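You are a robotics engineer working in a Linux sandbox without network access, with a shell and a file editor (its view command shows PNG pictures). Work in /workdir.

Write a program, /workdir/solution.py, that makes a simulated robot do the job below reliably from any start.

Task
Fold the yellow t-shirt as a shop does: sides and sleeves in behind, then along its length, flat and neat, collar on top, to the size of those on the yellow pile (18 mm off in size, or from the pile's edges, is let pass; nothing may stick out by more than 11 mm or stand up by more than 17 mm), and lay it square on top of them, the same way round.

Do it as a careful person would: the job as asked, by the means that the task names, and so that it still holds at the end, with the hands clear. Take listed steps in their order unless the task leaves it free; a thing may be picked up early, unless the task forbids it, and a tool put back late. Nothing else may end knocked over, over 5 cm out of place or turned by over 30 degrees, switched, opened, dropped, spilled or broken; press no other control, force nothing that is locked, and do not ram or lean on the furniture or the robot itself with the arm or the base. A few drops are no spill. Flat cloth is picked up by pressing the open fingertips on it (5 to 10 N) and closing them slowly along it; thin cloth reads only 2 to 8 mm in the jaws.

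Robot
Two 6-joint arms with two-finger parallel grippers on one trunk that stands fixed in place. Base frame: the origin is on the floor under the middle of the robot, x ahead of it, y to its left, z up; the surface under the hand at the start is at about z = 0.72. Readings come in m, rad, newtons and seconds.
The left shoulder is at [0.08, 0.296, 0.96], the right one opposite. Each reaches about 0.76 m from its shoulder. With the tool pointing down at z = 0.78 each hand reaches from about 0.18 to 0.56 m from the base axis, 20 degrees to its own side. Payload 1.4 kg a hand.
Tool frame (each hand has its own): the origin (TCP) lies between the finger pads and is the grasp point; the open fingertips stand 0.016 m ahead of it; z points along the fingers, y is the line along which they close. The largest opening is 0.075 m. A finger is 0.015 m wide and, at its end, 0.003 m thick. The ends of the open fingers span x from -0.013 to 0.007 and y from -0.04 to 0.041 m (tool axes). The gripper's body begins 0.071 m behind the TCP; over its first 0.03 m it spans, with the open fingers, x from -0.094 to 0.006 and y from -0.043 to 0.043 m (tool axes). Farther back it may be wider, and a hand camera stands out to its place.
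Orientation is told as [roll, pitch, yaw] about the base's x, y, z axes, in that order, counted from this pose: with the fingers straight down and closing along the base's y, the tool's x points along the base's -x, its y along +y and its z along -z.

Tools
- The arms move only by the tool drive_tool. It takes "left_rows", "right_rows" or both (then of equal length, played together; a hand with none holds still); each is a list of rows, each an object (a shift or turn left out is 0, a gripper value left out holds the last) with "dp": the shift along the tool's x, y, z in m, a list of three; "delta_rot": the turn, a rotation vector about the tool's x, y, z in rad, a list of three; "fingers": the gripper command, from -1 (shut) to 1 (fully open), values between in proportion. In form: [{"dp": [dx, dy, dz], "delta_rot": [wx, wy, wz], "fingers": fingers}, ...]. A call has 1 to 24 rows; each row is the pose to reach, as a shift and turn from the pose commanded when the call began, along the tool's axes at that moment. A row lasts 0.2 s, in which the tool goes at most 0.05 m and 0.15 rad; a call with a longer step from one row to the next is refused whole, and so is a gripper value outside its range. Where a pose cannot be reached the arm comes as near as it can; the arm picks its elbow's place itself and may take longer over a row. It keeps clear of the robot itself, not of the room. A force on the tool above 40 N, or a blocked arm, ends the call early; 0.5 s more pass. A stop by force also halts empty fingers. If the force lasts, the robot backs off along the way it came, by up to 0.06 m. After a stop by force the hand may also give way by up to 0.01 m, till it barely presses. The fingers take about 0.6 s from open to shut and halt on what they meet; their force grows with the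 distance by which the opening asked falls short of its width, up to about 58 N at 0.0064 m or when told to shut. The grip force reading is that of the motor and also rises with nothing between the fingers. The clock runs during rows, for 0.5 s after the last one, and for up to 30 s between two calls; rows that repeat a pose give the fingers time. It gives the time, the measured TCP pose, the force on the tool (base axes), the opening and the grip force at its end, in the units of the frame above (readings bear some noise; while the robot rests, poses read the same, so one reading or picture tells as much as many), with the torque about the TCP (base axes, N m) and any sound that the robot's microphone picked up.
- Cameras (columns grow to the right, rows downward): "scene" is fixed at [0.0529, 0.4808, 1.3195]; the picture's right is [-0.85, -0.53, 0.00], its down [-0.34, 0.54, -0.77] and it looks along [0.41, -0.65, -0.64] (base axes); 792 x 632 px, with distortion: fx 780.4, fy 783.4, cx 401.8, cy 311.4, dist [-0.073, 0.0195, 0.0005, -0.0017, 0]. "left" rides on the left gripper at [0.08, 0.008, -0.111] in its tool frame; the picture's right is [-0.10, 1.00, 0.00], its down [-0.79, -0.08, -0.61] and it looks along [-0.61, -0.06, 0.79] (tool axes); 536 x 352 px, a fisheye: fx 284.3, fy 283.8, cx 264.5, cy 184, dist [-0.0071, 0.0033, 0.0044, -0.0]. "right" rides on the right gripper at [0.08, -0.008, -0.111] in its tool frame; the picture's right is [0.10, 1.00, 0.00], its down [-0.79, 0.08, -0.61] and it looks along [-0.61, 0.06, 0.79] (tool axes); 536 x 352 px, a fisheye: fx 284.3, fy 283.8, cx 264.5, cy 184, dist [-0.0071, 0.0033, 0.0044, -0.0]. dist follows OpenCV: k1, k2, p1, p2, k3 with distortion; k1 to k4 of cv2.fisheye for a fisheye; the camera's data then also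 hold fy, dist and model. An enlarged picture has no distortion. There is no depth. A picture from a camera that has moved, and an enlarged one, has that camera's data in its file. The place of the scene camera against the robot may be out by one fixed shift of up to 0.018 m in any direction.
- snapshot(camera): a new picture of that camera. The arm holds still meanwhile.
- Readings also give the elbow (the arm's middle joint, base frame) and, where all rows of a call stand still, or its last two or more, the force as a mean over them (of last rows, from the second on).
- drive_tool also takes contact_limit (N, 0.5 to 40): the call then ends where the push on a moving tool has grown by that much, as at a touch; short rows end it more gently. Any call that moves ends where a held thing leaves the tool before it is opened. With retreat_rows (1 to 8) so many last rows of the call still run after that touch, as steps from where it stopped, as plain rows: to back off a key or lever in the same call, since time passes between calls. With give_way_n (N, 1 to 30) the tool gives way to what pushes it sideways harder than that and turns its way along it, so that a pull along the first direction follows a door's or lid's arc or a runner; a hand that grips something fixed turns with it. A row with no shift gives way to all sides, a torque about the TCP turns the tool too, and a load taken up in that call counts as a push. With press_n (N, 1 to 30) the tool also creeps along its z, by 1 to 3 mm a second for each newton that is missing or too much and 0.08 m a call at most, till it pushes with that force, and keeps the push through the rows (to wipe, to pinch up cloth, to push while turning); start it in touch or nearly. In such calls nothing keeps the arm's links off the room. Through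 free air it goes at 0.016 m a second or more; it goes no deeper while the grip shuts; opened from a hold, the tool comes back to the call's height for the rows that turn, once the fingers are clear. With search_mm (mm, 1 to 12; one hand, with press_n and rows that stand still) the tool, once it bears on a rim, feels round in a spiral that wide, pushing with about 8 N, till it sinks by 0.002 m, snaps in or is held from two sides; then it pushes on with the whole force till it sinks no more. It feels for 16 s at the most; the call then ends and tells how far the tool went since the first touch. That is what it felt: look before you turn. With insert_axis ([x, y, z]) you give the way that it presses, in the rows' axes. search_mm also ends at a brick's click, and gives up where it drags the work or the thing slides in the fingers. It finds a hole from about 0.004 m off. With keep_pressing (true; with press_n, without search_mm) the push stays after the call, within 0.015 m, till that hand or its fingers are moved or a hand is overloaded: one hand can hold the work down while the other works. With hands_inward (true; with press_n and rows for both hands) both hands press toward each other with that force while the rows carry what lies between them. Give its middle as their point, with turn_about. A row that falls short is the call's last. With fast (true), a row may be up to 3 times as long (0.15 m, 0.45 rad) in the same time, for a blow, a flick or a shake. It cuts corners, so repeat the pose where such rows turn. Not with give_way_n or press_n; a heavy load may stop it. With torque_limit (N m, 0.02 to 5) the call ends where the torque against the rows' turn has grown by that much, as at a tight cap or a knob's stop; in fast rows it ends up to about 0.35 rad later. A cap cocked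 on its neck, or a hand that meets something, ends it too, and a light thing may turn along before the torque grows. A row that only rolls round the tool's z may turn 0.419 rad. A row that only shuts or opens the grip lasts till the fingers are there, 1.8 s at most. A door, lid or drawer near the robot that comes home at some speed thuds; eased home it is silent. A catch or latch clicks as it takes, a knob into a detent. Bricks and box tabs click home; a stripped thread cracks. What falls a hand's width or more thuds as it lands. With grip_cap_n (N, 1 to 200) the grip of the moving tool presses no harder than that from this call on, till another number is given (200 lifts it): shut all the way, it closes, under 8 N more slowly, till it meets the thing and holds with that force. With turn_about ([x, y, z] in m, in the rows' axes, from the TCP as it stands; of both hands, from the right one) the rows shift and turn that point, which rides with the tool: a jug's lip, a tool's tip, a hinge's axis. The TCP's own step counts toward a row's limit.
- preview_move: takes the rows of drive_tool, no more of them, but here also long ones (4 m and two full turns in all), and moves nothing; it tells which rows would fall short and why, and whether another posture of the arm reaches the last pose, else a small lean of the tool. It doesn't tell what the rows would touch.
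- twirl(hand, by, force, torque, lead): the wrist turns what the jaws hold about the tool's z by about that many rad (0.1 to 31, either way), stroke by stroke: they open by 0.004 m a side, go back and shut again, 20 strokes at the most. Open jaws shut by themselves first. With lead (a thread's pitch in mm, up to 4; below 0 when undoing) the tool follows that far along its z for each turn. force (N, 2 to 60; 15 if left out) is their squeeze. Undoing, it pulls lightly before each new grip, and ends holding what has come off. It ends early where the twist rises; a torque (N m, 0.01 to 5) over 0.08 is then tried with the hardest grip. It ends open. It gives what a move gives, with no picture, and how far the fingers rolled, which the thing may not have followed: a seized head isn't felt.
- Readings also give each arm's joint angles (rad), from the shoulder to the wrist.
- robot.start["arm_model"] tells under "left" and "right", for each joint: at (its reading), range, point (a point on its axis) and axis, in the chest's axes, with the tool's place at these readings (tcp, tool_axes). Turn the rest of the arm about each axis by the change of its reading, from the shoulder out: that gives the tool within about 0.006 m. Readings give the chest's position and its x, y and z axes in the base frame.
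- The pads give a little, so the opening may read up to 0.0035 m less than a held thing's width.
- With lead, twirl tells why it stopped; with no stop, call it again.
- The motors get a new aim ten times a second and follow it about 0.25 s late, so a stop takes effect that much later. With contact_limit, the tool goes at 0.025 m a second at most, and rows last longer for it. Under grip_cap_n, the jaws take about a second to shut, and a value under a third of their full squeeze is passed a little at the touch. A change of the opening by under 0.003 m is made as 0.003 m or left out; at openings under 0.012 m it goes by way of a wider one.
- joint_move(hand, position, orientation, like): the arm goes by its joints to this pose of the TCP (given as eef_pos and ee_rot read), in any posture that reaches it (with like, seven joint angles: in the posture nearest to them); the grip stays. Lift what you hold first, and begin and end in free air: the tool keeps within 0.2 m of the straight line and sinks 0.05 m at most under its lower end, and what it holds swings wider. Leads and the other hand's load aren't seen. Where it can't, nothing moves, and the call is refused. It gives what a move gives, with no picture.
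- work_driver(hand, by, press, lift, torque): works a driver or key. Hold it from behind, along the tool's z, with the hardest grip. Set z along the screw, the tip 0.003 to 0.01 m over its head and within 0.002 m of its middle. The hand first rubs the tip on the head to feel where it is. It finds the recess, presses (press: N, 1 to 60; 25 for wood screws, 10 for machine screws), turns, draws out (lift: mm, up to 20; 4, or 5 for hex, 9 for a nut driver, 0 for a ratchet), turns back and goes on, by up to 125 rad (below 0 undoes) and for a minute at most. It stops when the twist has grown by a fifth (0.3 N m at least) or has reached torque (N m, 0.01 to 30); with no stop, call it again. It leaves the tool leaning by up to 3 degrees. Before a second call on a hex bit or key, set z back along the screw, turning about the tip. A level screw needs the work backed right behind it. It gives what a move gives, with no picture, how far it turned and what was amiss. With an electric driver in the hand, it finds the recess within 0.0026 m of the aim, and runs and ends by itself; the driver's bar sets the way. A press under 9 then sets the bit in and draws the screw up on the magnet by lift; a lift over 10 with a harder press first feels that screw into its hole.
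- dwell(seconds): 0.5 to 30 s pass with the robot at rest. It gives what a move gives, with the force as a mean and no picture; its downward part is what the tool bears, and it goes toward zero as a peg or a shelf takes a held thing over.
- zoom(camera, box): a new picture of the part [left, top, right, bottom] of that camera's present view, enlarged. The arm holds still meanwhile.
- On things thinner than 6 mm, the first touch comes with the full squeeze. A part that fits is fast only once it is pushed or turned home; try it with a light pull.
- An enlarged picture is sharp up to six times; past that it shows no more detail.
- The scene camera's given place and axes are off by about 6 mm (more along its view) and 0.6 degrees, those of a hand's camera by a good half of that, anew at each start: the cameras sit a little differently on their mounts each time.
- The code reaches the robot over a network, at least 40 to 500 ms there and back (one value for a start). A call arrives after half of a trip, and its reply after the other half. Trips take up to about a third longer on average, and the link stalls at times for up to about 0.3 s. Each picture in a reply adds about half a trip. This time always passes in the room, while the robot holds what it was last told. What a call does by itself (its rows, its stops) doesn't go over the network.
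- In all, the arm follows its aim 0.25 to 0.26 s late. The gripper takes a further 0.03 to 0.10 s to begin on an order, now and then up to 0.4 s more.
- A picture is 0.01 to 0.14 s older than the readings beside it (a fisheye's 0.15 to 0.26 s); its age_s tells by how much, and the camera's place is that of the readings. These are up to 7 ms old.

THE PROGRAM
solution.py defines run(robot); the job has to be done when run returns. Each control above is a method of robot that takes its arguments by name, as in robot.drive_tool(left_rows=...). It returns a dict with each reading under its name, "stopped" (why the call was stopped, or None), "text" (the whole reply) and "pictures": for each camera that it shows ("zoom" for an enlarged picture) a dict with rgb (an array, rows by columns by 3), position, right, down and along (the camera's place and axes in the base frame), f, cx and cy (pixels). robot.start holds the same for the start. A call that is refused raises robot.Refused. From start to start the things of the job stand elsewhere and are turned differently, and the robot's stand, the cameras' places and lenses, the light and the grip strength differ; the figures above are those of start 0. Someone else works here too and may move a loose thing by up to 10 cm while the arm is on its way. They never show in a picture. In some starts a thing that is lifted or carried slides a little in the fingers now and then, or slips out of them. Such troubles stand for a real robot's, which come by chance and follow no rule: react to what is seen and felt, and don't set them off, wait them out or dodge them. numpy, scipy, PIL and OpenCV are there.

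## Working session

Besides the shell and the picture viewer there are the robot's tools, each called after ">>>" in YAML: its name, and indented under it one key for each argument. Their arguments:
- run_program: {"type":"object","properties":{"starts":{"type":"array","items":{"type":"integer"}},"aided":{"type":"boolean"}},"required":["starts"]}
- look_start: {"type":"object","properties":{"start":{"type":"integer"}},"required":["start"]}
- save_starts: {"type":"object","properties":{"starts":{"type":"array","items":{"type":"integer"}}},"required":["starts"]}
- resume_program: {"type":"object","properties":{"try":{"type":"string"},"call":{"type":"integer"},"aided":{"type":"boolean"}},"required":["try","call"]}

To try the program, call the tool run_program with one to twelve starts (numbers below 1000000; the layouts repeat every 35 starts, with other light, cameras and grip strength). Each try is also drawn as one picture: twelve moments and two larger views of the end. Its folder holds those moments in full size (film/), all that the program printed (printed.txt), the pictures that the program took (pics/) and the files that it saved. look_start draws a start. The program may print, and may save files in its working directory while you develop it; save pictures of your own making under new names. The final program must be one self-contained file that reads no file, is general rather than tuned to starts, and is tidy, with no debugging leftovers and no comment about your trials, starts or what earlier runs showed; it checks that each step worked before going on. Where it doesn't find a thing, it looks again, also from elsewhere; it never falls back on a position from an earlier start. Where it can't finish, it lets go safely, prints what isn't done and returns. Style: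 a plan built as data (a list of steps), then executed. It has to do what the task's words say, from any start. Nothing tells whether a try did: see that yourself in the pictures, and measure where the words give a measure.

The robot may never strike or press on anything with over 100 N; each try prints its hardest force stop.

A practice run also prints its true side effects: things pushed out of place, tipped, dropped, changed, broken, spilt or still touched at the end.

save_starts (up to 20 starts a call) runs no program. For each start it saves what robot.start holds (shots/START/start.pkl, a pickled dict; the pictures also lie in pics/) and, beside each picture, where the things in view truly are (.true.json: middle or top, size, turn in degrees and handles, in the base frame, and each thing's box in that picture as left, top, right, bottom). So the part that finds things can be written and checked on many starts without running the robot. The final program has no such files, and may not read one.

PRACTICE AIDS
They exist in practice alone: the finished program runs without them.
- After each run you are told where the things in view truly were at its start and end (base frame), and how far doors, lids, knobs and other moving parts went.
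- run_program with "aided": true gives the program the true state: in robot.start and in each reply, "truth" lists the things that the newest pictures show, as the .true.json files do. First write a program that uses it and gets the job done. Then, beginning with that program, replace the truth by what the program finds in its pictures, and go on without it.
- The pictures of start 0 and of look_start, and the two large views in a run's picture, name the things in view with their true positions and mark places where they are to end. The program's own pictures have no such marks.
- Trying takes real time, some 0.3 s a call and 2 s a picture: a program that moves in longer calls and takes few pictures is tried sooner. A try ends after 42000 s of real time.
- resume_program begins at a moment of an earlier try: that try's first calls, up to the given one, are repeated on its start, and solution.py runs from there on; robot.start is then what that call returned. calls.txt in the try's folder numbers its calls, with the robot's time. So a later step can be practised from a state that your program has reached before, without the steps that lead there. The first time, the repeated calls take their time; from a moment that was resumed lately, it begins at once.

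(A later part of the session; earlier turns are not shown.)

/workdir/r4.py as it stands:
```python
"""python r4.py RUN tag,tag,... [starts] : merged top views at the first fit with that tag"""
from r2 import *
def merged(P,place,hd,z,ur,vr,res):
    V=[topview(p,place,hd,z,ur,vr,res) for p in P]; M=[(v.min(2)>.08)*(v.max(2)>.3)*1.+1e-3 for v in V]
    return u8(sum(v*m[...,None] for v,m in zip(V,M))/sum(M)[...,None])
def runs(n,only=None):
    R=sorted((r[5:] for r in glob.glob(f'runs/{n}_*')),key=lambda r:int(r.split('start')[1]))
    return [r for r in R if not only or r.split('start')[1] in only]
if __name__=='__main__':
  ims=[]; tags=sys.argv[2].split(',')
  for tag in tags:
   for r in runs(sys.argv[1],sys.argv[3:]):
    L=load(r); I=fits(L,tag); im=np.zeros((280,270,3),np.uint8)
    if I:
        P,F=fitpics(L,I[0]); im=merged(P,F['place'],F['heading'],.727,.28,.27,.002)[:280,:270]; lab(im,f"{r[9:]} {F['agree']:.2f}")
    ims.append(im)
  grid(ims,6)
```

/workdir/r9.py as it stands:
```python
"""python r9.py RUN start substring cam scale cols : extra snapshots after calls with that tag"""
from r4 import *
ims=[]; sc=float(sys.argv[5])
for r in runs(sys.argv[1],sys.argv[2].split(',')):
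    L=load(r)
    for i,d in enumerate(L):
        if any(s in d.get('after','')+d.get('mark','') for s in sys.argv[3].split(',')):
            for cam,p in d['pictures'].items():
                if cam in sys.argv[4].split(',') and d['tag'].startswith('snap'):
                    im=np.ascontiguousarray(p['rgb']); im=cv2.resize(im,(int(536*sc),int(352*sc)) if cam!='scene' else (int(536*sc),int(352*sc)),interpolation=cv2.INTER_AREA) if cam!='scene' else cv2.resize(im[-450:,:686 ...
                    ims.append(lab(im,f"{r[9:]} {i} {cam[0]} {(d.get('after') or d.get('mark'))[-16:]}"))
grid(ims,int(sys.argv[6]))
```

>>> run_program:
  starts: [5,3,4,26,7,13,16,30,9,29,34,8]
  aided: true

```text
start 5: the program ran to its end; ended at 188 s after 107 calls; force stops 0; side effects: none; picture: runs/028_start5/film.png
truly, at the start (base frame, m): yellow t-shirt middle [0.42, -0.006, 0.722], its own corners (two of the hem, then the upper outer ends) [[0.163, 0.18, 0.722], [0.158, -0.185, 0.723], [0.543, -0.282, 0.723], [0.551, 0.266, 0.723]], the middle of its top edge [0.644, -0.01, 0.722], 100% lying open; folded yellow t-shirt middle [0.328, -0.399, 0.772], turned -76.0 degrees; folded yellow t-shirt middle [0.34, -0.393, 0.751], turned -75.0 degrees; folded yellow t-shirt middle [0.333, -0.389, 0.73], turned -78.0 degrees; red tape gun middle [0.364, 0.464, 0.749], turned 10.0 degrees
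truly, at the end (base frame, m): yellow t-shirt middle [0.338, -0.382, 0.8], its own corners (two of the hem, then the upper outer ends) [[0.417, -0.364, 0.793], [0.405, -0.392, 0.801], [0.385, -0.379, 0.803], [0.415, -0.421, 0.808]], the middle of its top edge [0.451, -0.419, 0.788], 25% lying open; folded yellow t-shirt middle [0.34, -0.377, 0.772], turned -99.0 degrees; folded yellow t-shirt middle [0.349, -0.386, 0.751], turned -98.0 degrees; folded yellow t-shirt middle [0.344, -0.383, 0.73], turned -101.0 degrees; red tape gun middle [0.364, 0.464, 0.749], turned 10.0 degrees
Not done: push the pile back to its place (the pile is not back in its place).

start 3: the program ran to its end; ended at 202 s after 108 calls; force stops 0; side effects: none; picture: runs/028_start3/film.png
truly, at the start (base frame, m): yellow t-shirt middle [0.506, -0.073, 0.722], its own corners (two of the hem, then the upper outer ends) [[0.275, 0.144, 0.722], [0.223, -0.217, 0.723], [0.593, -0.363, 0.723], [0.67, 0.18, 0.723]], the middle of its top edge [0.728, -0.105, 0.722], 100% lying open; folded yellow t-shirt middle [0.475, -0.548, 0.772], turned -88.0 degrees; folded yellow t-shirt middle [0.488, -0.547, 0.751], turned -87.0 degrees; folded yellow t-shirt middle [0.479, -0.544, 0.73], turned -90.0 degrees; red tape gun middle [0.414, 0.364, 0.749], turned 10.0 degrees
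truly, at the end (base frame, m): yellow t-shirt middle [0.487, -0.544, 0.796], its own corners (two of the hem, then the upper outer ends) [[0.572, -0.49, 0.793], [0.558, -0.548, 0.804], [0.541, -0.536, 0.795], [0.545, -0.551, 0.813]], the middle of its top edge [0.609, -0.526, 0.782], 30% lying open; folded yellow t-shirt middle [0.49, -0.548, 0.772], turned -87.0 degrees; folded yellow t-shirt middle [0.503, -0.545, 0.751], turned -86.0 degrees; red tape gun middle [0.414, 0.364, 0.749], turned 10.0 degrees; folded yellow t-shirt middle [0.498, -0.543, 0.73], turned -87.0 degrees
truly, parts that move: brown carton right wall turns from 90 (shut) to 0 (open) degrees: 2 at the start, 2 to 2 on the way, 2 at the end; brown carton right bottom flap turns from 90 (shut) to 0 (open) degrees: -0 at the start, -0 to -0 on the way, -0 at the end; brown carton right top flap turns from 90 (shut) to 0 (open) degrees: -0 at the start, -0 to -0 on the way, -0 at the end; brown carton back bottom flap turns from 90 (shut) to 0 (open) degrees: 0 at the start, 0 to 0 on the way, 0 at the end; brown carton back wall turns from 90 (shut) to 0 (open) degrees: 178 at the start, 178 to 178 on the way, 178 at the end; brown carton back top flap turns from 90 (shut) to 0 (open) degrees: 0 at the start, 0 to 0 on the way, 0 at the end

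start 4: the program ran to its end; ended at 181 s after 102 calls; force stops 0; side effects: none; picture: runs/028_start4/film.png
truly, at the start (base frame, m): yellow t-shirt middle [0.434, 0.064, 0.722], its own corners (two of the hem, then the upper outer ends) [[0.173, 0.245, 0.722], [0.175, -0.12, 0.723], [0.562, -0.21, 0.723], [0.559, 0.339, 0.723]], the middle of its top edge [0.658, 0.065, 0.722], 100% lying open; folded yellow t-shirt middle [0.31, -0.403, 0.772], turned -90.0 degrees; red tape gun middle [0.364, 0.464, 0.749], turned 10.0 degrees; folded yellow t-shirt middle [0.321, -0.404, 0.751], turned -89.0 degrees; folded yellow t-shirt middle [0.313, -0.4, 0.73], turned -92.0 degrees
truly, at the end (base frame, m): yellow t-shirt middle [0.318, -0.399, 0.796], its own corners (two of the hem, then the upper outer ends) [[0.424, -0.373, 0.79], [0.408, -0.458, 0.788], [0.374, -0.402, 0.799], [0.376, -0.444, 0.811]], the middle of its top edge [0.438, -0.432, 0.782], 30% lying open; folded yellow t-shirt middle [0.323, -0.402, 0.772], turned -104.0 degrees; folded yellow t-shirt middle [0.331, -0.414, 0.751], turned -103.0 degrees; folded yellow t-shirt middle [0.327, -0.406, 0.73], turned -106.0 degrees; red tape gun middle [0.364, 0.464, 0.749], turned 10.0 degrees
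truly, parts that move: brown carton right top flap turns from 90 (shut) to 0 (open) degrees: -0 at the start, -0 to -0 on the way, -0 at the end

start 26: the program ran to its end; ended at 204 s after 96 calls; force stops 0; side effects: none; picture: runs/028_start26/film.png
truly, at the start (base frame, m): yellow t-shirt middle [0.481, 0.152, 0.722], its own corners (two of the hem, then the upper outer ends) [[0.219, 0.331, 0.722], [0.224, -0.034, 0.723], [0.612, -0.12, 0.723], [0.604, 0.428, 0.723]], the middle of its top edge [0.705, 0.155, 0.722], 100% lying open; folded yellow t-shirt middle [0.483, -0.343, 0.772], turned -86.0 degrees; folded yellow t-shirt middle [0.496, -0.34, 0.751], turned -85.0 degrees; folded yellow t-shirt middle [0.489, -0.337, 0.73], turned -88.0 degrees; red tape gun middle [0.414, 0.564, 0.749], turned 10.0 degrees
truly, at the end (base frame, m): yellow t-shirt middle [0.473, -0.336, 0.796], its own corners (two of the hem, then the upper outer ends) [[0.559, -0.235, 0.786], [0.584, -0.359, 0.785], [0.527, -0.33, 0.797], [0.557, -0.337, 0.797]], the middle of its top edge [0.592, -0.343, 0.778], 28% lying open; folded yellow t-shirt middle [0.463, -0.336, 0.772], turned -84.0 degrees; folded yellow t-shirt middle [0.476, -0.332, 0.751], turned -83.0 degrees; folded yellow t-shirt middle [0.471, -0.329, 0.73], turned -86.0 degrees; red tape gun middle [0.414, 0.564, 0.749], turned 10.0 degrees
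truly, parts that move: brown carton right top flap turns from 90 (shut) to 0 (open) degrees: -0 at the start, -0 to -0 on the way, -0 at the end

start 7: the program ran to its end; ended at 160 s after 96 calls; force stops 0; side effects: none; picture: runs/028_start7/film.png
truly, at the start (base frame, m): yellow t-shirt middle [0.52, 0.118, 0.722], its own corners (two of the hem, then the upper outer ends) [[0.272, 0.316, 0.722], [0.25, -0.048, 0.723], [0.63, -0.163, 0.722], [0.663, 0.385, 0.723]], the middle of its top edge [0.744, 0.105, 0.722], 100% lying open; folded yellow t-shirt middle [0.405, -0.291, 0.772], turned -96.0 degrees; folded yellow t-shirt middle [0.414, -0.297, 0.751], turned -95.0 degrees; folded yellow t-shirt middle [0.408, -0.293, 0.73], turned -98.0 degrees; red tape gun middle [0.414, 0.564, 0.749], turned 10.0 degrees
truly, at the end (base frame, m): yellow t-shirt middle [0.398, -0.288, 0.794], its own corners (two of the hem, then the upper outer ends) [[0.49, -0.265, 0.796], [0.505, -0.331, 0.787], [0.462, -0.266, 0.791], [0.449, -0.331, 0.796]], the middle of its top edge [0.516, -0.298, 0.784], 29% lying open; folded yellow t-shirt middle [0.402, -0.285, 0.772], turned -95.0 degrees; folded yellow t-shirt middle [0.411, -0.291, 0.751], turned -94.0 degrees; folded yellow t-shirt middle [0.405, -0.287, 0.73], turned -96.0 degrees; red tape gun middle [0.414, 0.564, 0.749], turned 10.0 degrees

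start 13: the program ran to its end; ended at 186 s after 102 calls; force stops 0; side effects: none; picture: runs/028_start13/film.png
truly, at the start (base frame, m): yellow t-shirt middle [0.471, -0.071, 0.722], its own corners (two of the hem, then the upper outer ends) [[0.222, 0.126, 0.722], [0.202, -0.239, 0.723], [0.583, -0.352, 0.723], [0.612, 0.196, 0.723]], the middle of its top edge [0.695, -0.083, 0.722], 100% lying open; folded yellow t-shirt middle [0.343, -0.514, 0.772], turned -76.0 degrees; folded yellow t-shirt middle [0.355, -0.508, 0.751], turned -75.0 degrees; folded yellow t-shirt middle [0.348, -0.504, 0.73], turned -77.0 degrees; red tape gun middle [0.364, 0.364, 0.749], turned 10.0 degrees
truly, at the end (base frame, m): yellow t-shirt middle [0.328, -0.515, 0.799], its own corners (two of the hem, then the upper outer ends) [[0.389, -0.479, 0.802], [0.419, -0.552, 0.788], [0.366, -0.487, 0.797], [0.39, -0.551, 0.809]], the middle of its top edge [0.454, -0.519, 0.781], 28% lying open; folded yellow t-shirt middle [0.331, -0.505, 0.772], turned -86.0 degrees; red tape gun middle [0.364, 0.364, 0.749], turned 10.0 degrees; folded yellow t-shirt middle [0.345, -0.503, 0.751], turned -85.0 degrees; folded yellow t-shirt middle [0.339, -0.501, 0.73], turned -88.0 degrees; brown carton back top flap middle [0.427, 0.63, 0.731], turned to 0.0 degrees (shut 90.0, open 0.0)
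truly, parts that move: brown carton right bottom flap turns from 90 (shut) to 0 (open) degrees: -0 at the start, -0 to -0 on the way, -0 at the end; brown carton right wall turns from 90 (shut) to 0 (open) degrees: 2 at the start, 2 to 2 on the way, 2 at the end; brown carton right top flap turns from 90 (shut) to 0 (open) degrees: -0 at the start, -0 to -0 on the way, -0 at the end; brown carton back wall turns from 90 (shut) to 0 (open) degrees: 178 at the start, 178 to 178 on the way, 178 at the end; brown carton back bottom flap turns from 90 (shut) to 0 (open) degrees: 0 at the start, 0 to 0 on the way, 0 at the end; brown carton back top flap turns from 90 (shut) to 0 (open) degrees: 0 at the start, 0 to 0 on the way, 0 at the end

start 16: the program ran to its end; ended at 165 s after 96 calls; force stops 0; side effects: none; picture: runs/028_start16/film.png
truly, at the start (base frame, m): yellow t-shirt middle [0.458, 0.095, 0.722], its own corners (two of the hem, then the upper outer ends) [[0.199, 0.278, 0.722], [0.198, -0.087, 0.723], [0.584, -0.18, 0.722], [0.585, 0.369, 0.723]], the middle of its top edge [0.682, 0.095, 0.722], 100% lying open; folded yellow t-shirt middle [0.355, -0.312, 0.772], turned -74.0 degrees; folded yellow t-shirt middle [0.367, -0.307, 0.751], turned -73.0 degrees; folded yellow t-shirt middle [0.36, -0.302, 0.73], turned -75.0 degrees; red tape gun middle [0.364, 0.564, 0.749], turned 10.0 degrees
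truly, at the end (base frame, m): yellow t-shirt middle [0.352, -0.318, 0.796], its own corners (two of the hem, then the upper outer ends) [[0.444, -0.277, 0.792], [0.46, -0.374, 0.794], [0.393, -0.323, 0.792], [0.422, -0.322, 0.809]], the middle of its top edge [0.476, -0.312, 0.784], 29% lying open; folded yellow t-shirt middle [0.362, -0.31, 0.772], turned -81.0 degrees; folded yellow t-shirt middle [0.374, -0.305, 0.751], turned -80.0 degrees; folded yellow t-shirt middle [0.368, -0.301, 0.73], turned -83.0 degrees; red tape gun middle [0.364, 0.564, 0.749], turned 10.0 degrees

start 30: the program ran to its end; ended at 196 s after 102 calls; force stops 0; side effects: none; picture: runs/028_start30/film.png
truly, at the start (base frame, m): yellow t-shirt middle [0.475, -0.042, 0.722], its own corners (two of the hem, then the upper outer ends) [[0.227, 0.157, 0.722], [0.204, -0.207, 0.723], [0.584, -0.324, 0.723], [0.619, 0.224, 0.723]], the middle of its top edge [0.699, -0.056, 0.722], 100% lying open; folded yellow t-shirt middle [0.396, -0.445, 0.772], turned -106.0 degrees; folded yellow t-shirt middle [0.404, -0.456, 0.751], turned -105.0 degrees; folded yellow t-shirt middle [0.4, -0.447, 0.73], turned -107.0 degrees
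truly, at the end (base frame, m): yellow t-shirt middle [0.391, -0.445, 0.794], its own corners (two of the hem, then the upper outer ends) [[0.472, -0.436, 0.8], [0.478, -0.506, 0.79], [0.468, -0.458, 0.795], [0.455, -0.477, 0.804]], the middle of its top edge [0.511, -0.477, 0.783], 31% lying open; folded yellow t-shirt middle [0.399, -0.444, 0.772], turned -102.0 degrees; folded yellow t-shirt middle [0.408, -0.456, 0.751], turned -101.0 degrees; folded yellow t-shirt middle [0.403, -0.449, 0.73], turned -104.0 degrees; red tape gun middle [0.414, 0.414, 0.749], turned 10.0 degrees
truly, parts that move: brown carton right top flap turns from 90 (shut) to 0 (open) degrees: -0 at the start, -0 to -0 on the way, -0 at the end; brown carton right wall turns from 90 (shut) to 0 (open) degrees: 2 at the start, 2 to 2 on the way, 2 at the end; brown carton right bottom flap turns from 90 (shut) to 0 (open) degrees: -0 at the start, -0 to -0 on the way, -0 at the end; brown carton back wall turns from 90 (shut) to 0 (open) degrees: 178 at the start, 178 to 178 on the way, 178 at the end

start 9: the program ran to its end; ended at 158 s after 96 calls; force stops 0; side effects: none; picture: runs/028_start9/film.png
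truly, at the start (base frame, m): yellow t-shirt middle [0.504, 0.095, 0.722], its own corners (two of the hem, then the upper outer ends) [[0.235, 0.264, 0.722], [0.255, -0.101, 0.723], [0.645, -0.172, 0.722], [0.616, 0.376, 0.722]], the middle of its top edge [0.728, 0.108, 0.722], 100% lying open; red tape gun middle [0.414, 0.514, 0.749], turned 10.0 degrees
truly, at the end (base frame, m): yellow t-shirt middle [0.48, -0.378, 0.796], its own corners (two of the hem, then the upper outer ends) [[0.582, -0.287, 0.79], [0.575, -0.413, 0.788], [0.531, -0.355, 0.792], [0.55, -0.374, 0.803]], the middle of its top edge [0.603, -0.376, 0.784], 30% lying open; folded yellow t-shirt middle [0.484, -0.371, 0.772], turned -80.0 degrees; folded yellow t-shirt middle [0.497, -0.366, 0.751], turned -79.0 degrees; folded yellow t-shirt middle [0.491, -0.363, 0.73], turned -82.0 degrees; red tape gun middle [0.414, 0.514, 0.749], turned 10.0 degrees
truly, parts that move: brown carton right top flap turns from 90 (shut) to 0 (open) degrees: -0 at the start, -0 to -0 on the way, -0 at the end

start 29: the program ran to its end; ended at 175 s after 102 calls; force stops 0; side effects: none; picture: runs/028_start29/film.png
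truly, at the start (base frame, m): yellow t-shirt middle [0.428, 0.082, 0.722], its own corners (two of the hem, then the upper outer ends) [[0.158, 0.249, 0.722], [0.18, -0.115, 0.723], [0.571, -0.184, 0.723], [0.538, 0.364, 0.723]], the middle of its top edge [0.652, 0.096, 0.722], 100% lying open; red tape gun middle [0.364, 0.514, 0.749], turned 10.0 degrees
truly, at the end (base frame, m): yellow t-shirt middle [0.432, -0.401, 0.796], its own corners (two of the hem, then the upper outer ends) [[0.501, -0.37, 0.795], [0.515, -0.425, 0.8], [0.493, -0.419, 0.807], [0.503, -0.4, 0.807]], the middle of its top edge [0.558, -0.398, 0.784], 30% lying open; folded yellow t-shirt middle [0.444, -0.393, 0.772], turned -84.0 degrees; folded yellow t-shirt middle [0.457, -0.388, 0.751], turned -83.0 degrees; folded yellow t-shirt middle [0.451, -0.386, 0.73], turned -86.0 degrees; red tape gun middle [0.364, 0.514, 0.749], turned 10.0 degrees

start 34: the program ran to its end; ended at 164 s after 96 calls; force stops 0; side effects: none; picture: runs/028_start34/film.png
truly, at the start (base frame, m): yellow t-shirt middle [0.439, 0.097, 0.722], its own corners (two of the hem, then the upper outer ends) [[0.173, 0.27, 0.722], [0.187, -0.095, 0.723], [0.576, -0.172, 0.723], [0.555, 0.376, 0.723]], the middle of its top edge [0.663, 0.106, 0.722], 100% lying open; folded yellow t-shirt middle [0.316, -0.333, 0.772], turned -96.0 degrees; red tape gun middle [0.364, 0.514, 0.749], turned 10.0 degrees; folded yellow t-shirt middle [0.324, -0.34, 0.751], turned -95.0 degrees; folded yellow t-shirt middle [0.319, -0.336, 0.73], turned -98.0 degrees
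truly, at the end (base frame, m): yellow t-shirt middle [0.317, -0.329, 0.797], its own corners (two of the hem, then the upper outer ends) [[0.406, -0.321, 0.789], [0.38, -0.372, 0.796], [0.386, -0.351, 0.794], [0.368, -0.326, 0.792]], the middle of its top edge [0.438, -0.362, 0.784], 30% lying open; folded yellow t-shirt middle [0.331, -0.333, 0.772], turned -106.0 degrees; folded yellow t-shirt middle [0.339, -0.343, 0.751], turned -105.0 degrees; folded yellow t-shirt middle [0.335, -0.335, 0.73], turned -108.0 degrees; red tape gun middle [0.364, 0.514, 0.749], turned 10.0 degrees
truly, parts that move: brown carton right top flap turns from 90 (shut) to 0 (open) degrees: -0 at the start, -0 to -0 on the way, -0 at the end; brown carton right wall turns from 90 (shut) to 0 (open) degrees: 2 at the start, 2 to 2 on the way, 2 at the end

start 8: the program ran to its end; ended at 161 s after 96 calls; force stops 0; side effects: none; picture: runs/028_start8/film.png
truly, at the start (base frame, m): yellow t-shirt middle [0.539, 0.093, 0.722], its own corners (two of the hem, then the upper outer ends) [[0.281, 0.278, 0.722], [0.277, -0.087, 0.723], [0.663, -0.183, 0.723], [0.669, 0.366, 0.723]], the middle of its top edge [0.763, 0.09, 0.722], 100% lying open; folded yellow t-shirt middle [0.352, -0.369, 0.772], turned -87.0 degrees; folded yellow t-shirt middle [0.365, -0.366, 0.751], turned -86.0 degrees; folded yellow t-shirt middle [0.358, -0.363, 0.73], turned -88.0 degrees; red tape gun middle [0.414, 0.514, 0.749], turned 10.0 degrees
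truly, at the end (base frame, m): yellow t-shirt middle [0.344, -0.367, 0.795], its own corners (two of the hem, then the upper outer ends) [[0.447, -0.342, 0.793], [0.405, -0.425, 0.803], [0.406, -0.388, 0.799], [0.402, -0.389, 0.8]], the middle of its top edge [0.473, -0.372, 0.78], 30% lying open; folded yellow t-shirt middle [0.351, -0.365, 0.772], turned -95.0 degrees; folded yellow t-shirt middle [0.36, -0.371, 0.751], turned -94.0 degrees; folded yellow t-shirt middle [0.354, -0.368, 0.73], turned -97.0 degrees; red tape gun middle [0.414, 0.514, 0.749], turned 10.0 degrees
truly, parts that move: brown carton right top flap turns from 90 (shut) to 0 (open) degrees: -0 at the start, -0 to -0 on the way, -0 at the end
```

```bash
cd /workdir && python r13.py 028; python r7.py 028
```

```text
3 home [0.479, -0.544] 0.0
    fit ON_PILE [-6. -2.] 4.1 true [ 390. -202.] 1.0 stack [[7.0, -3.0], [-6.0, -4.0]]
     91 /move/follow tip in pile [-28. 145.  14.] aim yaw 9 F [-0.8, -0.9, -0.2] h 1.0
     92 _pile/follow tip in pile [  5. -77.  15.] aim yaw 17 F [-1.1, 3.6, 2.4] h 1.0
    fit ON_PILE [-15. -12.] 2.2 true [ 441. -366.] 14.0 stack [[5.0, -4.0], [-8.0, -7.0]]
     97 /move/follow tip in pile [-32. 135.  14.] aim yaw 7 F [-1.1, -0.2, 1.8] h 14.0
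     98 _pile/follow tip in pile [-5.  5. 14.] aim yaw -4 F [-1.8, 2.1, 3.6] h 14.0
    fit ON_PILE [-18. -13.] 3.3 true [ 473. -451.] 6.0 stack [[6.0, -4.0], [-9.0, -7.0]]
     103 /move/follow tip in pile [-37. 132.  14.] aim yaw 8 F [-1.4, 0.5, 1.4] h 6.0
     104 _pile/follow tip in pile [-12.   1.  14.] aim yaw 0 F [-4.2, 4.1, 4.1] h 6.0
    fit ON_PILE [-24.  -9.] 2.4 true [ 498. -543.] 3.0 stack [[5.0, -2.0], [-8.0, -5.0]]
4 home [0.313, -0.4] -2.0
    fit ON_PILE [ 2. -1.] 2.7 true [ 379. -211.] -15.0 stack [[7.0, -7.0], [-5.0, 2.0]]
     91 /move/follow tip in pile [-17. 144.  14.] aim yaw 7 F [-1.5, -0.2, -0.1] h -15.0
     92 _pile/follow tip in pile [15. 11. 10.] aim yaw -6 F [2.5, 3.2, -0.9] h -15.0
    fit ON_PILE [  3. -12.] 1.6 true [ 357. -299.] -25.0 stack [[7.0, -6.0], [-2.0, -5.0]]
     97 /move/follow tip in pile [-13. 135.  14.] aim yaw 6 F [-1.4, -1.2, -0.6] h -25.0
     98 _pile/follow tip in pile [-8. -3. 10.] aim yaw 13 F [1.4, 1.8, -0.6] h -25.0
    fit ON_PILE [-1. -9.] 2.1 true [ 327. -406.] -16.0 stack [[6.0, -7.0], [-5.0, 3.0]]
5 home [0.333, -0.389] 12.0
    fit ON_PILE [ 3. -6.] 4.2 true [ 378. -215.] -15.0 stack [[7.0, -7.0], [-4.0, 2.0]]
     91 /move/follow tip in pile [-18. 140.  15.] aim yaw 9 F [0.3, -0.9, 1.8] h -15.0
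     92 _pile/follow tip in pile [ -5. -63.   9.] aim yaw 9 F [-2.2, 0.4, 0.1] h -15.0
    fit ON_PILE [13. -5.] 4.7 true [ 344. -383.] -11.0 stack [[5.0, -2.0], [-5.0, 5.0]]
    fit ON_PILE [11. -1.] 4.6 true [ 344. -383.] -11.0 stack [[5.0, -2.0], [-5.0, 5.0]]
    fit ON_PILE [11.  1.] 4.8 true [ 344. -383.] -11.0 stack [[5.0, -2.0], [-5.0, 5.0]]
7 home [0.408, -0.293] -8.0
    fit ON_PILE [ 2. -7.] 1.3 true [ 403. -215.] -5.0 stack [[6.0, -3.0], [-3.0, 1.0]]
     91 /move/follow tip in pile [-13. 139.  14.] aim yaw 6 F [-1.1, -0.2, 1.1] h -5.0
     92 _pile/follow tip in pile [ 2. 38. 12.] aim yaw 4 F [1.4, 2.8, 0.3] h -5.0
    fit ON_PILE [ 1. -5.] 1.2 true [ 405. -287.] -6.0 stack [[6.0, -3.0], [-3.0, 2.0]]
8 home [0.358, -0.363] 2.0
    fit ON_PILE [7. 5.] 4.6 true [ 372. -216.] -10.0 stack [[7.0, -3.0], [-4.0, 4.0]]
     91 /move/follow tip in pile [-17. 150.  14.] aim yaw 9 F [-1.0, -2.5, 1.9] h -10.0
     92 _pile/follow tip in pile [  0. -39.  11.] aim yaw 9 F [1.4, 2.1, -1.3] h -10.0
    fit ON_PILE [11. -2.] 4.9 true [ 354. -368.] -7.0 stack [[6.0, -2.0], [-3.0, 3.0]]
9 home [0.517, -0.38] -2.0
    fit ON_PILE [ -5. -26.] -0.7 true [ 443. -199.] 6.0 stack [[6.0, -4.0], [-8.0, -7.0]]
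     91 /move/follow tip in pile [-14. 122.  13.] aim yaw 4 F [-1.2, -1.6, 1.7] h 6.0
     92 _pile/follow tip in pile [ 16. -81.  13.] aim yaw 6 F [-1.1, 1.4, 3.4] h 6.0
    fit ON_PILE [ -9. -28.] -0.5 true [ 491. -363.] 8.0 stack [[6.0, -4.0], [-8.0, -7.0]]
13 home [0.348, -0.504] 13.0
    fit ON_PILE [12. -5.] 0.5 true [ 367. -211.] -13.0 stack [[6.0, -6.0], [-5.0, 4.0]]
     91 /move/follow tip in pile [  0. 140.  13.] aim yaw 5 F [-2.9, -2.6, 0.7] h -13.0
     92 _pile/follow tip in pile [ 18. -38.  10.] aim yaw 2 F [0.5, 1.8, -0.9] h -13.0
    fit ON_PILE [ 17. -10.] 0.7 true [ 341. -357.] -16.0 stack [[7.0, -7.0], [-4.0, 2.0]]
     97 /move/follow tip in pile [  5. 137.  14.] aim yaw 5 F [0.8, 0.4, 0.7] h -16.0
     98 _pile/follow tip in pile [  7. -49.  11.] aim yaw 24 F [-0.4, 1.8, -0.4] h -16.0
    fit ON_PILE [ 10. -23.] 1.8 true [ 339. -501.] 2.0 stack [[6.0, -2.0], [-8.0, -4.0]]
16 home [0.36, -0.302] 15.0
    fit ON_PILE [ 6. -1.] 5.6 true [ 354. -216.] -4.0 stack [[6.0, -3.0], [-3.0, -0.0]]
     91 /move/follow tip in pile [-19. 145.  14.] aim yaw 10 F [0.1, -0.2, 0.6] h -4.0
     92 _pile/follow tip in pile [-7. 16. 11.] aim yaw 19 F [1.4, 2.0, -0.7] h -4.0
    fit ON_PILE [  8. -15.] 5.9 true [ 368. -301.] 7.0 stack [[5.0, -5.0], [-7.0, -8.0]]
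26 home [0.489, -0.337] 2.0
    fit ON_PILE [-15. -19.] 5.0 true [ 442. -194.] 7.0 stack [[5.0, -6.0], [-8.0, -9.0]]
     91 /move/follow tip in pile [-38. 126.  15.] aim yaw 9 F [-1.9, -0.8, 0.9] h 7.0
     92 _pile/follow tip in pile [ -7. -44.  10.] aim yaw 2 F [0.3, 2.6, 0.8] h 7.0
    fit ON_PILE [-15. -23.] 5.2 true [ 471. -329.] 4.0 stack [[5.0, -3.0], [-8.0, -6.0]]
29 home [0.46, -0.391] 1.0
    fit ON_PILE [  7. -16.] 3.2 true [ 406. -200.] 3.0 stack [[6.0, -3.0], [-7.0, -6.0]]
     91 /move/follow tip in pile [-13. 130.  13.] aim yaw 8 F [-1.5, -1.4, 1.0] h 3.0
     92 _pile/follow tip in pile [ 1. -0. 11.] aim yaw 12 F [2.8, 2.3, -1.0] h 3.0
    fit ON_PILE [  7. -26.] 2.9 true [ 425. -297.] 9.0 stack [[6.0, -5.0], [-7.0, -8.0]]
     97 /move/follow tip in pile [-11. 119.  14.] aim yaw 7 F [-3.2, -0.7, 1.1] h 9.0
     98 _pile/follow tip in pile [10.  5. 13.] aim yaw 2 F [-0.4, 4.0, 4.1] h 9.0
    fit ON_PILE [  1. -20.] 2.3 true [ 451. -386.] 4.0 stack [[6.0, -2.0], [-7.0, -6.0]]
30 home [0.4, -0.447] -17.0
    fit ON_PILE [ 2. -3.] 1.3 true [ 401. -208.] -2.0 stack [[8.0, -3.0], [-3.0, -2.0]]
     91 /move/follow tip in pile [-10. 145.  15.] aim yaw 6 F [-0.1, 0.1, 0.5] h -2.0
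     92 _pile/follow tip in pile [ 6. -9. 11.] aim yaw 3 F [4.7, 3.2, -2.2] h -2.0
    fit ON_PILE [ 1. -5.] 0.5 true [ 408. -328.] -3.0 stack [[6.0, -3.0], [-4.0, -1.0]]
     97 /move/follow tip in pile [-11. 142.  13.] aim yaw 5 F [-0.3, 0.3, 1.6] h -3.0
     98 _pile/follow tip in pile [13. -8. 13.] aim yaw -7 F [-0.8, 2.0, 2.2] h -3.0
    fit ON_PILE [0. 0.] 1.2 true [ 403. -449.] -14.0 stack [[7.0, -6.0], [-5.0, 4.0]]
34 home [0.319, -0.336] -8.0
    fit ON_PILE [1. 8.] -1.9 true [ 373. -212.] -16.0 stack [[7.0, -7.0], [-4.0, 2.0]]
     91 /move/follow tip in pile [ -6. 155.  14.] aim yaw 3 F [-6.0, -5.1, 1.9] h -16.0
     92 _pile/follow tip in pile [ -8. -16.   9.] aim yaw 3 F [2.5, 3.4, -2.4] h -16.0
    fit ON_PILE [-2.  0.] -1.6 true [ 335. -335.] -18.0 stack [[6.0, -6.0], [-4.0, 1.0]]
3 [0.125, 27, 20, [(0.208, 0.1), (-0.2185, 0.106)]] jaws [(7.0, 6.7)] []
    strip (-222 -102) ( 238 -101) ( 229  101) (-230   96) own (-230   41) (-226  -29) ( 130   30) ( 147  -46) 0.742
    laid  (-100  -94) ( 123 -106) (  98  120) (-116  102) own (  85   51  11) (  67   -4  22) (  52    8  13) (  55   -6  30) ( 120   13   0) 0.82 W 197 226 mid 3 6 pile [6, 13] 3
4 [0.14, 23, 20, [(0.208, 0.1), (-0.2185, 0.106)]] jaws [(7.1, 7.5)] []
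    strip (-233  -84) ( 228 -108) ( 237   94) (-228  102) own (-232   32) (-230  -17) ( 142   41) ( 144  -64) 0.74
    laid  (-107 -102) ( 114 -111) ( 107  112) (-115   96) own (  90   54   8) (  96  -31   6) (  50   13  17) (  62  -26  29) ( 119    0   0) 0.819 W 198 224 mid -2 0 pile [4, 11] -14
5 [0.11, 31, 20, [(0.208, 0.1), (-0.2185, 0.106)]] jaws [(7.0, 7.2)] ['the pile is not back in its place', 'the pile is not back in its place', 'the pile is not back in its place']
    strip (-229  -80) ( 240  -94) ( 233   92) (-227   84) own (-234   24) (-227   -2) ( 131   47) ( 147  -60) 0.743
    laid  (-107  -99) ( 125  -85) ( 108   95) (-107   79) own (  73   24  11) (  66   -5  19) (  43    4  22) (  80  -32  26) ( 115  -24   7) 0.833 W 179 180 mid -10 4 pile [3, 10] -14
7 [0.14, 23, 30, [(0.208, 0.1), (-0.2185, 0.106)]] jaws [(6.7, 7.0)] []
    strip (-223 -105) ( 238  -95) ( 235   92) (-229   99) own (-237   38) (-230  -31) ( 131   53) ( 144  -63) 0.739
    laid  (-114  -96) ( 108 -118) ( 105  104) (-115   96) own (  86   26  14) ( 106  -38   5) (  57   23   9) (  50  -42  14) ( 114   -5   2) 0.814 W 192 223 mid 0 -6 pile [3, 9] -3
8 [0.14, 23, 30, [(0.208, 0.104), (-0.2185, 0.108)]] jaws [(7.2, 6.6)] []
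    strip (-235 -101) ( 234 -104) ( 232  103) (-229  113) own (-234   49) (-232  -38) ( 139   40) ( 147  -47) 0.739
    laid  (-110 -111) ( 117  -97) ( 107  115) (-117   94) own (  93   31  11) (  59  -55  21) (  57  -18  17) (  53  -18  18) ( 121    3  -2) 0.821 W 206 212 mid -8 8 pile [3, 10] -8
9 [0.125, 27, 20, [(0.208, 0.104), (-0.2185, 0.108)]] jaws [(7.0, 6.3)] []
    strip (-235 -106) ( 230 -109) ( 231  100) (-226  115) own (-232   65) (-234  -39) ( 150   43) ( 141  -49) 0.74
    laid  (-122 -106) ( 101 -124) ( 113  104) (-102  107) own ( 109   67   8) (  81  -56   6) (  48    8  10) (  63  -13  21) ( 115  -24   2) 0.819 W 214 229 mid 0 -9 pile [7, 13] 7
13 [0.11, 31, 30, [(0.208, 0.1), (-0.2185, 0.106)]] jaws [(8.2, 7.2)] []
    strip (-232 -100) ( 239  -93) ( 233   98) (-227  101) own (-233   39) (-231  -27) ( 135   56) ( 143  -36) 0.742
    laid  (-119  -96) ( 114 -113) ( 108   98) (-104   88) own (  59   22  20) (  84  -52   6) (  35   15  15) (  55  -48  27) ( 121  -20  -1) 0.825 W 185 212 mid -4 -7 pile [4, 11] -12
16 [0.14, 23, 20, [(0.208, 0.104), (-0.2185, 0.108)]] jaws [(7.2, 7.2)] []
    strip (-231 -116) ( 241  -85) ( 232  102) (-230   97) own (-232   33) (-237  -58) ( 116   58) ( 145  -45) 0.739
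    laid  (-118 -103) ( 109 -102) (  98  113) (-115   87) own (  86   21   9) (  88  -77  12) (  29  -17  10) (  58  -19  27) ( 113  -19   2) 0.819 W 190 215 mid -8 5 pile [2, 9] -3
26 [0.125, 27, 30, [(0.208, 0.1), (-0.2185, 0.106)]] jaws [(8.0, 7.1)] []
    strip (-232 -106) ( 245  -82) ( 226  101) (-236   73) own (-234   17) (-233  -28) ( 120   65) ( 152  -51) 0.741
    laid  ( -99  -98) ( 124 -109) ( 110  120) ( -98   84) own ( 104   92   4) ( 118  -33   3) (  64    0  15) (  93   -9  15) ( 128  -19  -4) 0.819 W 182 230 mid -6 5 pile [8, 13] 8
29 [0.11, 31, 30, [(0.208, 0.104), (-0.2185, 0.108)]] jaws [(7.1, 6.8)] []
    strip (-235 -106) ( 228 -112) ( 232  108) (-226  117) own (-229   50) (-236  -58) ( 137   29) ( 152  -35) 0.74
    laid  (-129 -113) (  96 -124) ( 114   95) (-116   96) own (  58   16  13) (  67  -40  18) (  46  -31  25) (  58  -13  25) ( 112  -16   2) 0.82 W 209 220 mid -8 -14 pile [7, 13] 5
30 [0.11, 31, 20, [(0.208, 0.104), (-0.2185, 0.108)]] jaws [(6.8, 7.7)] []
    strip (-230  -98) ( 232 -110) ( 230   97) (-226  109) own (-231   50) (-228  -31) ( 136   27) ( 149  -39) 0.745
    laid  (-125 -104) (  97 -130) (  97  123) (-115  106) own (  69   22  18) (  89  -44   8) (  70    0  13) (  61  -21  22) ( 115   -9   1) 0.816 W 211 253 mid 1 -3 pile [3, 10] 0
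34 [0.125, 27, 30, [(0.208, 0.104), (-0.2185, 0.108)]] jaws [(7.2, 7.2)] []
    strip (-234  -88) ( 223 -120) ( 227  109) (-231   97) own (-233   35) (-229  -21) ( 143   21) ( 146  -37) 0.74
    laid  (-123  -95) (  94 -127) ( 102  110) (-118  105) own (  69   31   7) (  57  -24  14) (  57   -3  12) (  32   16  10) ( 111    0   2) 0.822 W 201 237 mid 4 -8 pile [3, 10] -14
```

View /workdir/v/m.jpg

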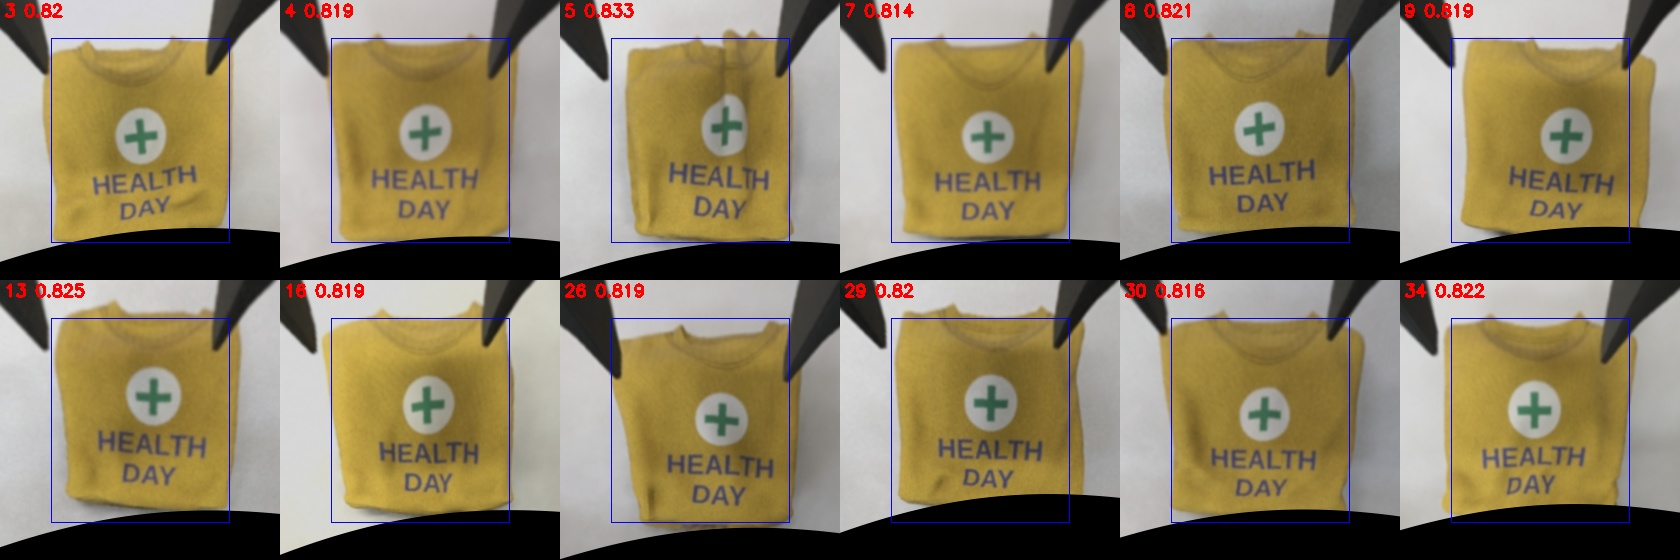

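```bash
cd /workdir && python r9.py 028 3,4,5,7,8,9,13,16,26,29,30,34 side left 0.75 4; cat src/x_extra.py; cat r7.py
```

```text
def EXTRA():
    d0 = Spy.drive_tool
    def drive_tool(s, **a):
        r = d0(s, **a); tag = _LOG[-1]['tag']
        if any(k in tag for k in SCENE_AFTER): s.snapshot('scene'); _LOG[-1]['after'] = tag
        if any(k in tag for k in HAND_AFTER):
            for h in HANDS: s.snapshot(h); _LOG[-1]['after'] = tag
        return r
    Spy.drive_tool = drive_tool
    i = next(i for i, s in enumerate(PLAN) if s.action is fold_onto_pile); c0 = PLAN[i].check
    def side_view(job):
        try: c0(job)
        finally:
            job.hands.robot.snapshot('right'); _LOG[-1]['after'] = 'top'
            job.hands.move({'left': [*job.pile.at(0, .215), .80, job.pile.heading - 90, 45, 0]}, WIDE)
            job.hands.robot.snapshot('left'); _LOG[-1]['after'] = 'side'
            job.hands.move({'left': PARKED})
    PLAN[i] = PLAN[i]._replace(check=side_view)
SCENE_AFTER = ('fold_onto_pile/carry', 'fold_onto_pile/pinch/pinch')
HAND_AFTER = ()
"""python r7.py RUN : numbers and top views of the packet as laid"""
from r4 import *
ims=[]
for r in runs(sys.argv[1],sys.argv[2:]):
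    L=load(r); v=eval(open(f'runs/{r}/log.txt').readline()[4:]); T=truths(r)
    P=[d for d in L if d['tag'].startswith('fold_onto_pile/pinch/pinch') and 'press' not in d['tag']]
    print(r[9:],list(v.values()),'jaws',[(round(d['left_opening']*1e3,1),round(d['right_opening']*1e3,1)) for d in P],[l.strip()[8:60] for l in open(f'runs/{r}/log.txt') if l.startswith('TROUBLE')][:3])
    for k,t,pl in T:
        if t and k in('turn_strip',):
            nk=np.array(t['neck'][:2]); c=np.array(t['centre'][:2]); h=bearing(nk-c); o=nk-unit(h)*.2435
            print('   ',k[-5:],f(order(loc(t['corners'],o,h))),'own',f(loc(t['own_corners'],o,h)),t['top_z'])
        if t and pl and k in('fold_onto_pile','smooth'):
            o,h=np.array(pl[-1][0][:2]),pl[-1][1]; C=order(loc(t['corners'],o,h))*1e3
            print('    laid ',f(C/1e3),'own',f(loc(t['own_corners']+[t['neck']],o,h),.782),t['top_z'],'W %d %d mid %d %d'%(C[3,1]-C[0,1],C[2,1]-C[1,1],(C[3,1]+C[0,1])/2,(C[2,1]+C[1,1])/2),'pile',[int(x*1e3) for x in loc([p[0] for p in pl],o,h)[:2,0]],round(h))
            I=fits(L,'shirt_is_on_pile')
            if I:
                P,F=fitpics(L,I[0]); im=u8(topview(P[0],o,h,.795,.168,.168,.0012))[:280,:280]; cv2.rectangle(im,(140-89,140-102),(140+89,140+102),(0,0,255),1); ims.append(lab(im,f"{r[9:]} {t['top_z']}"))
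grid(ims,6)
```

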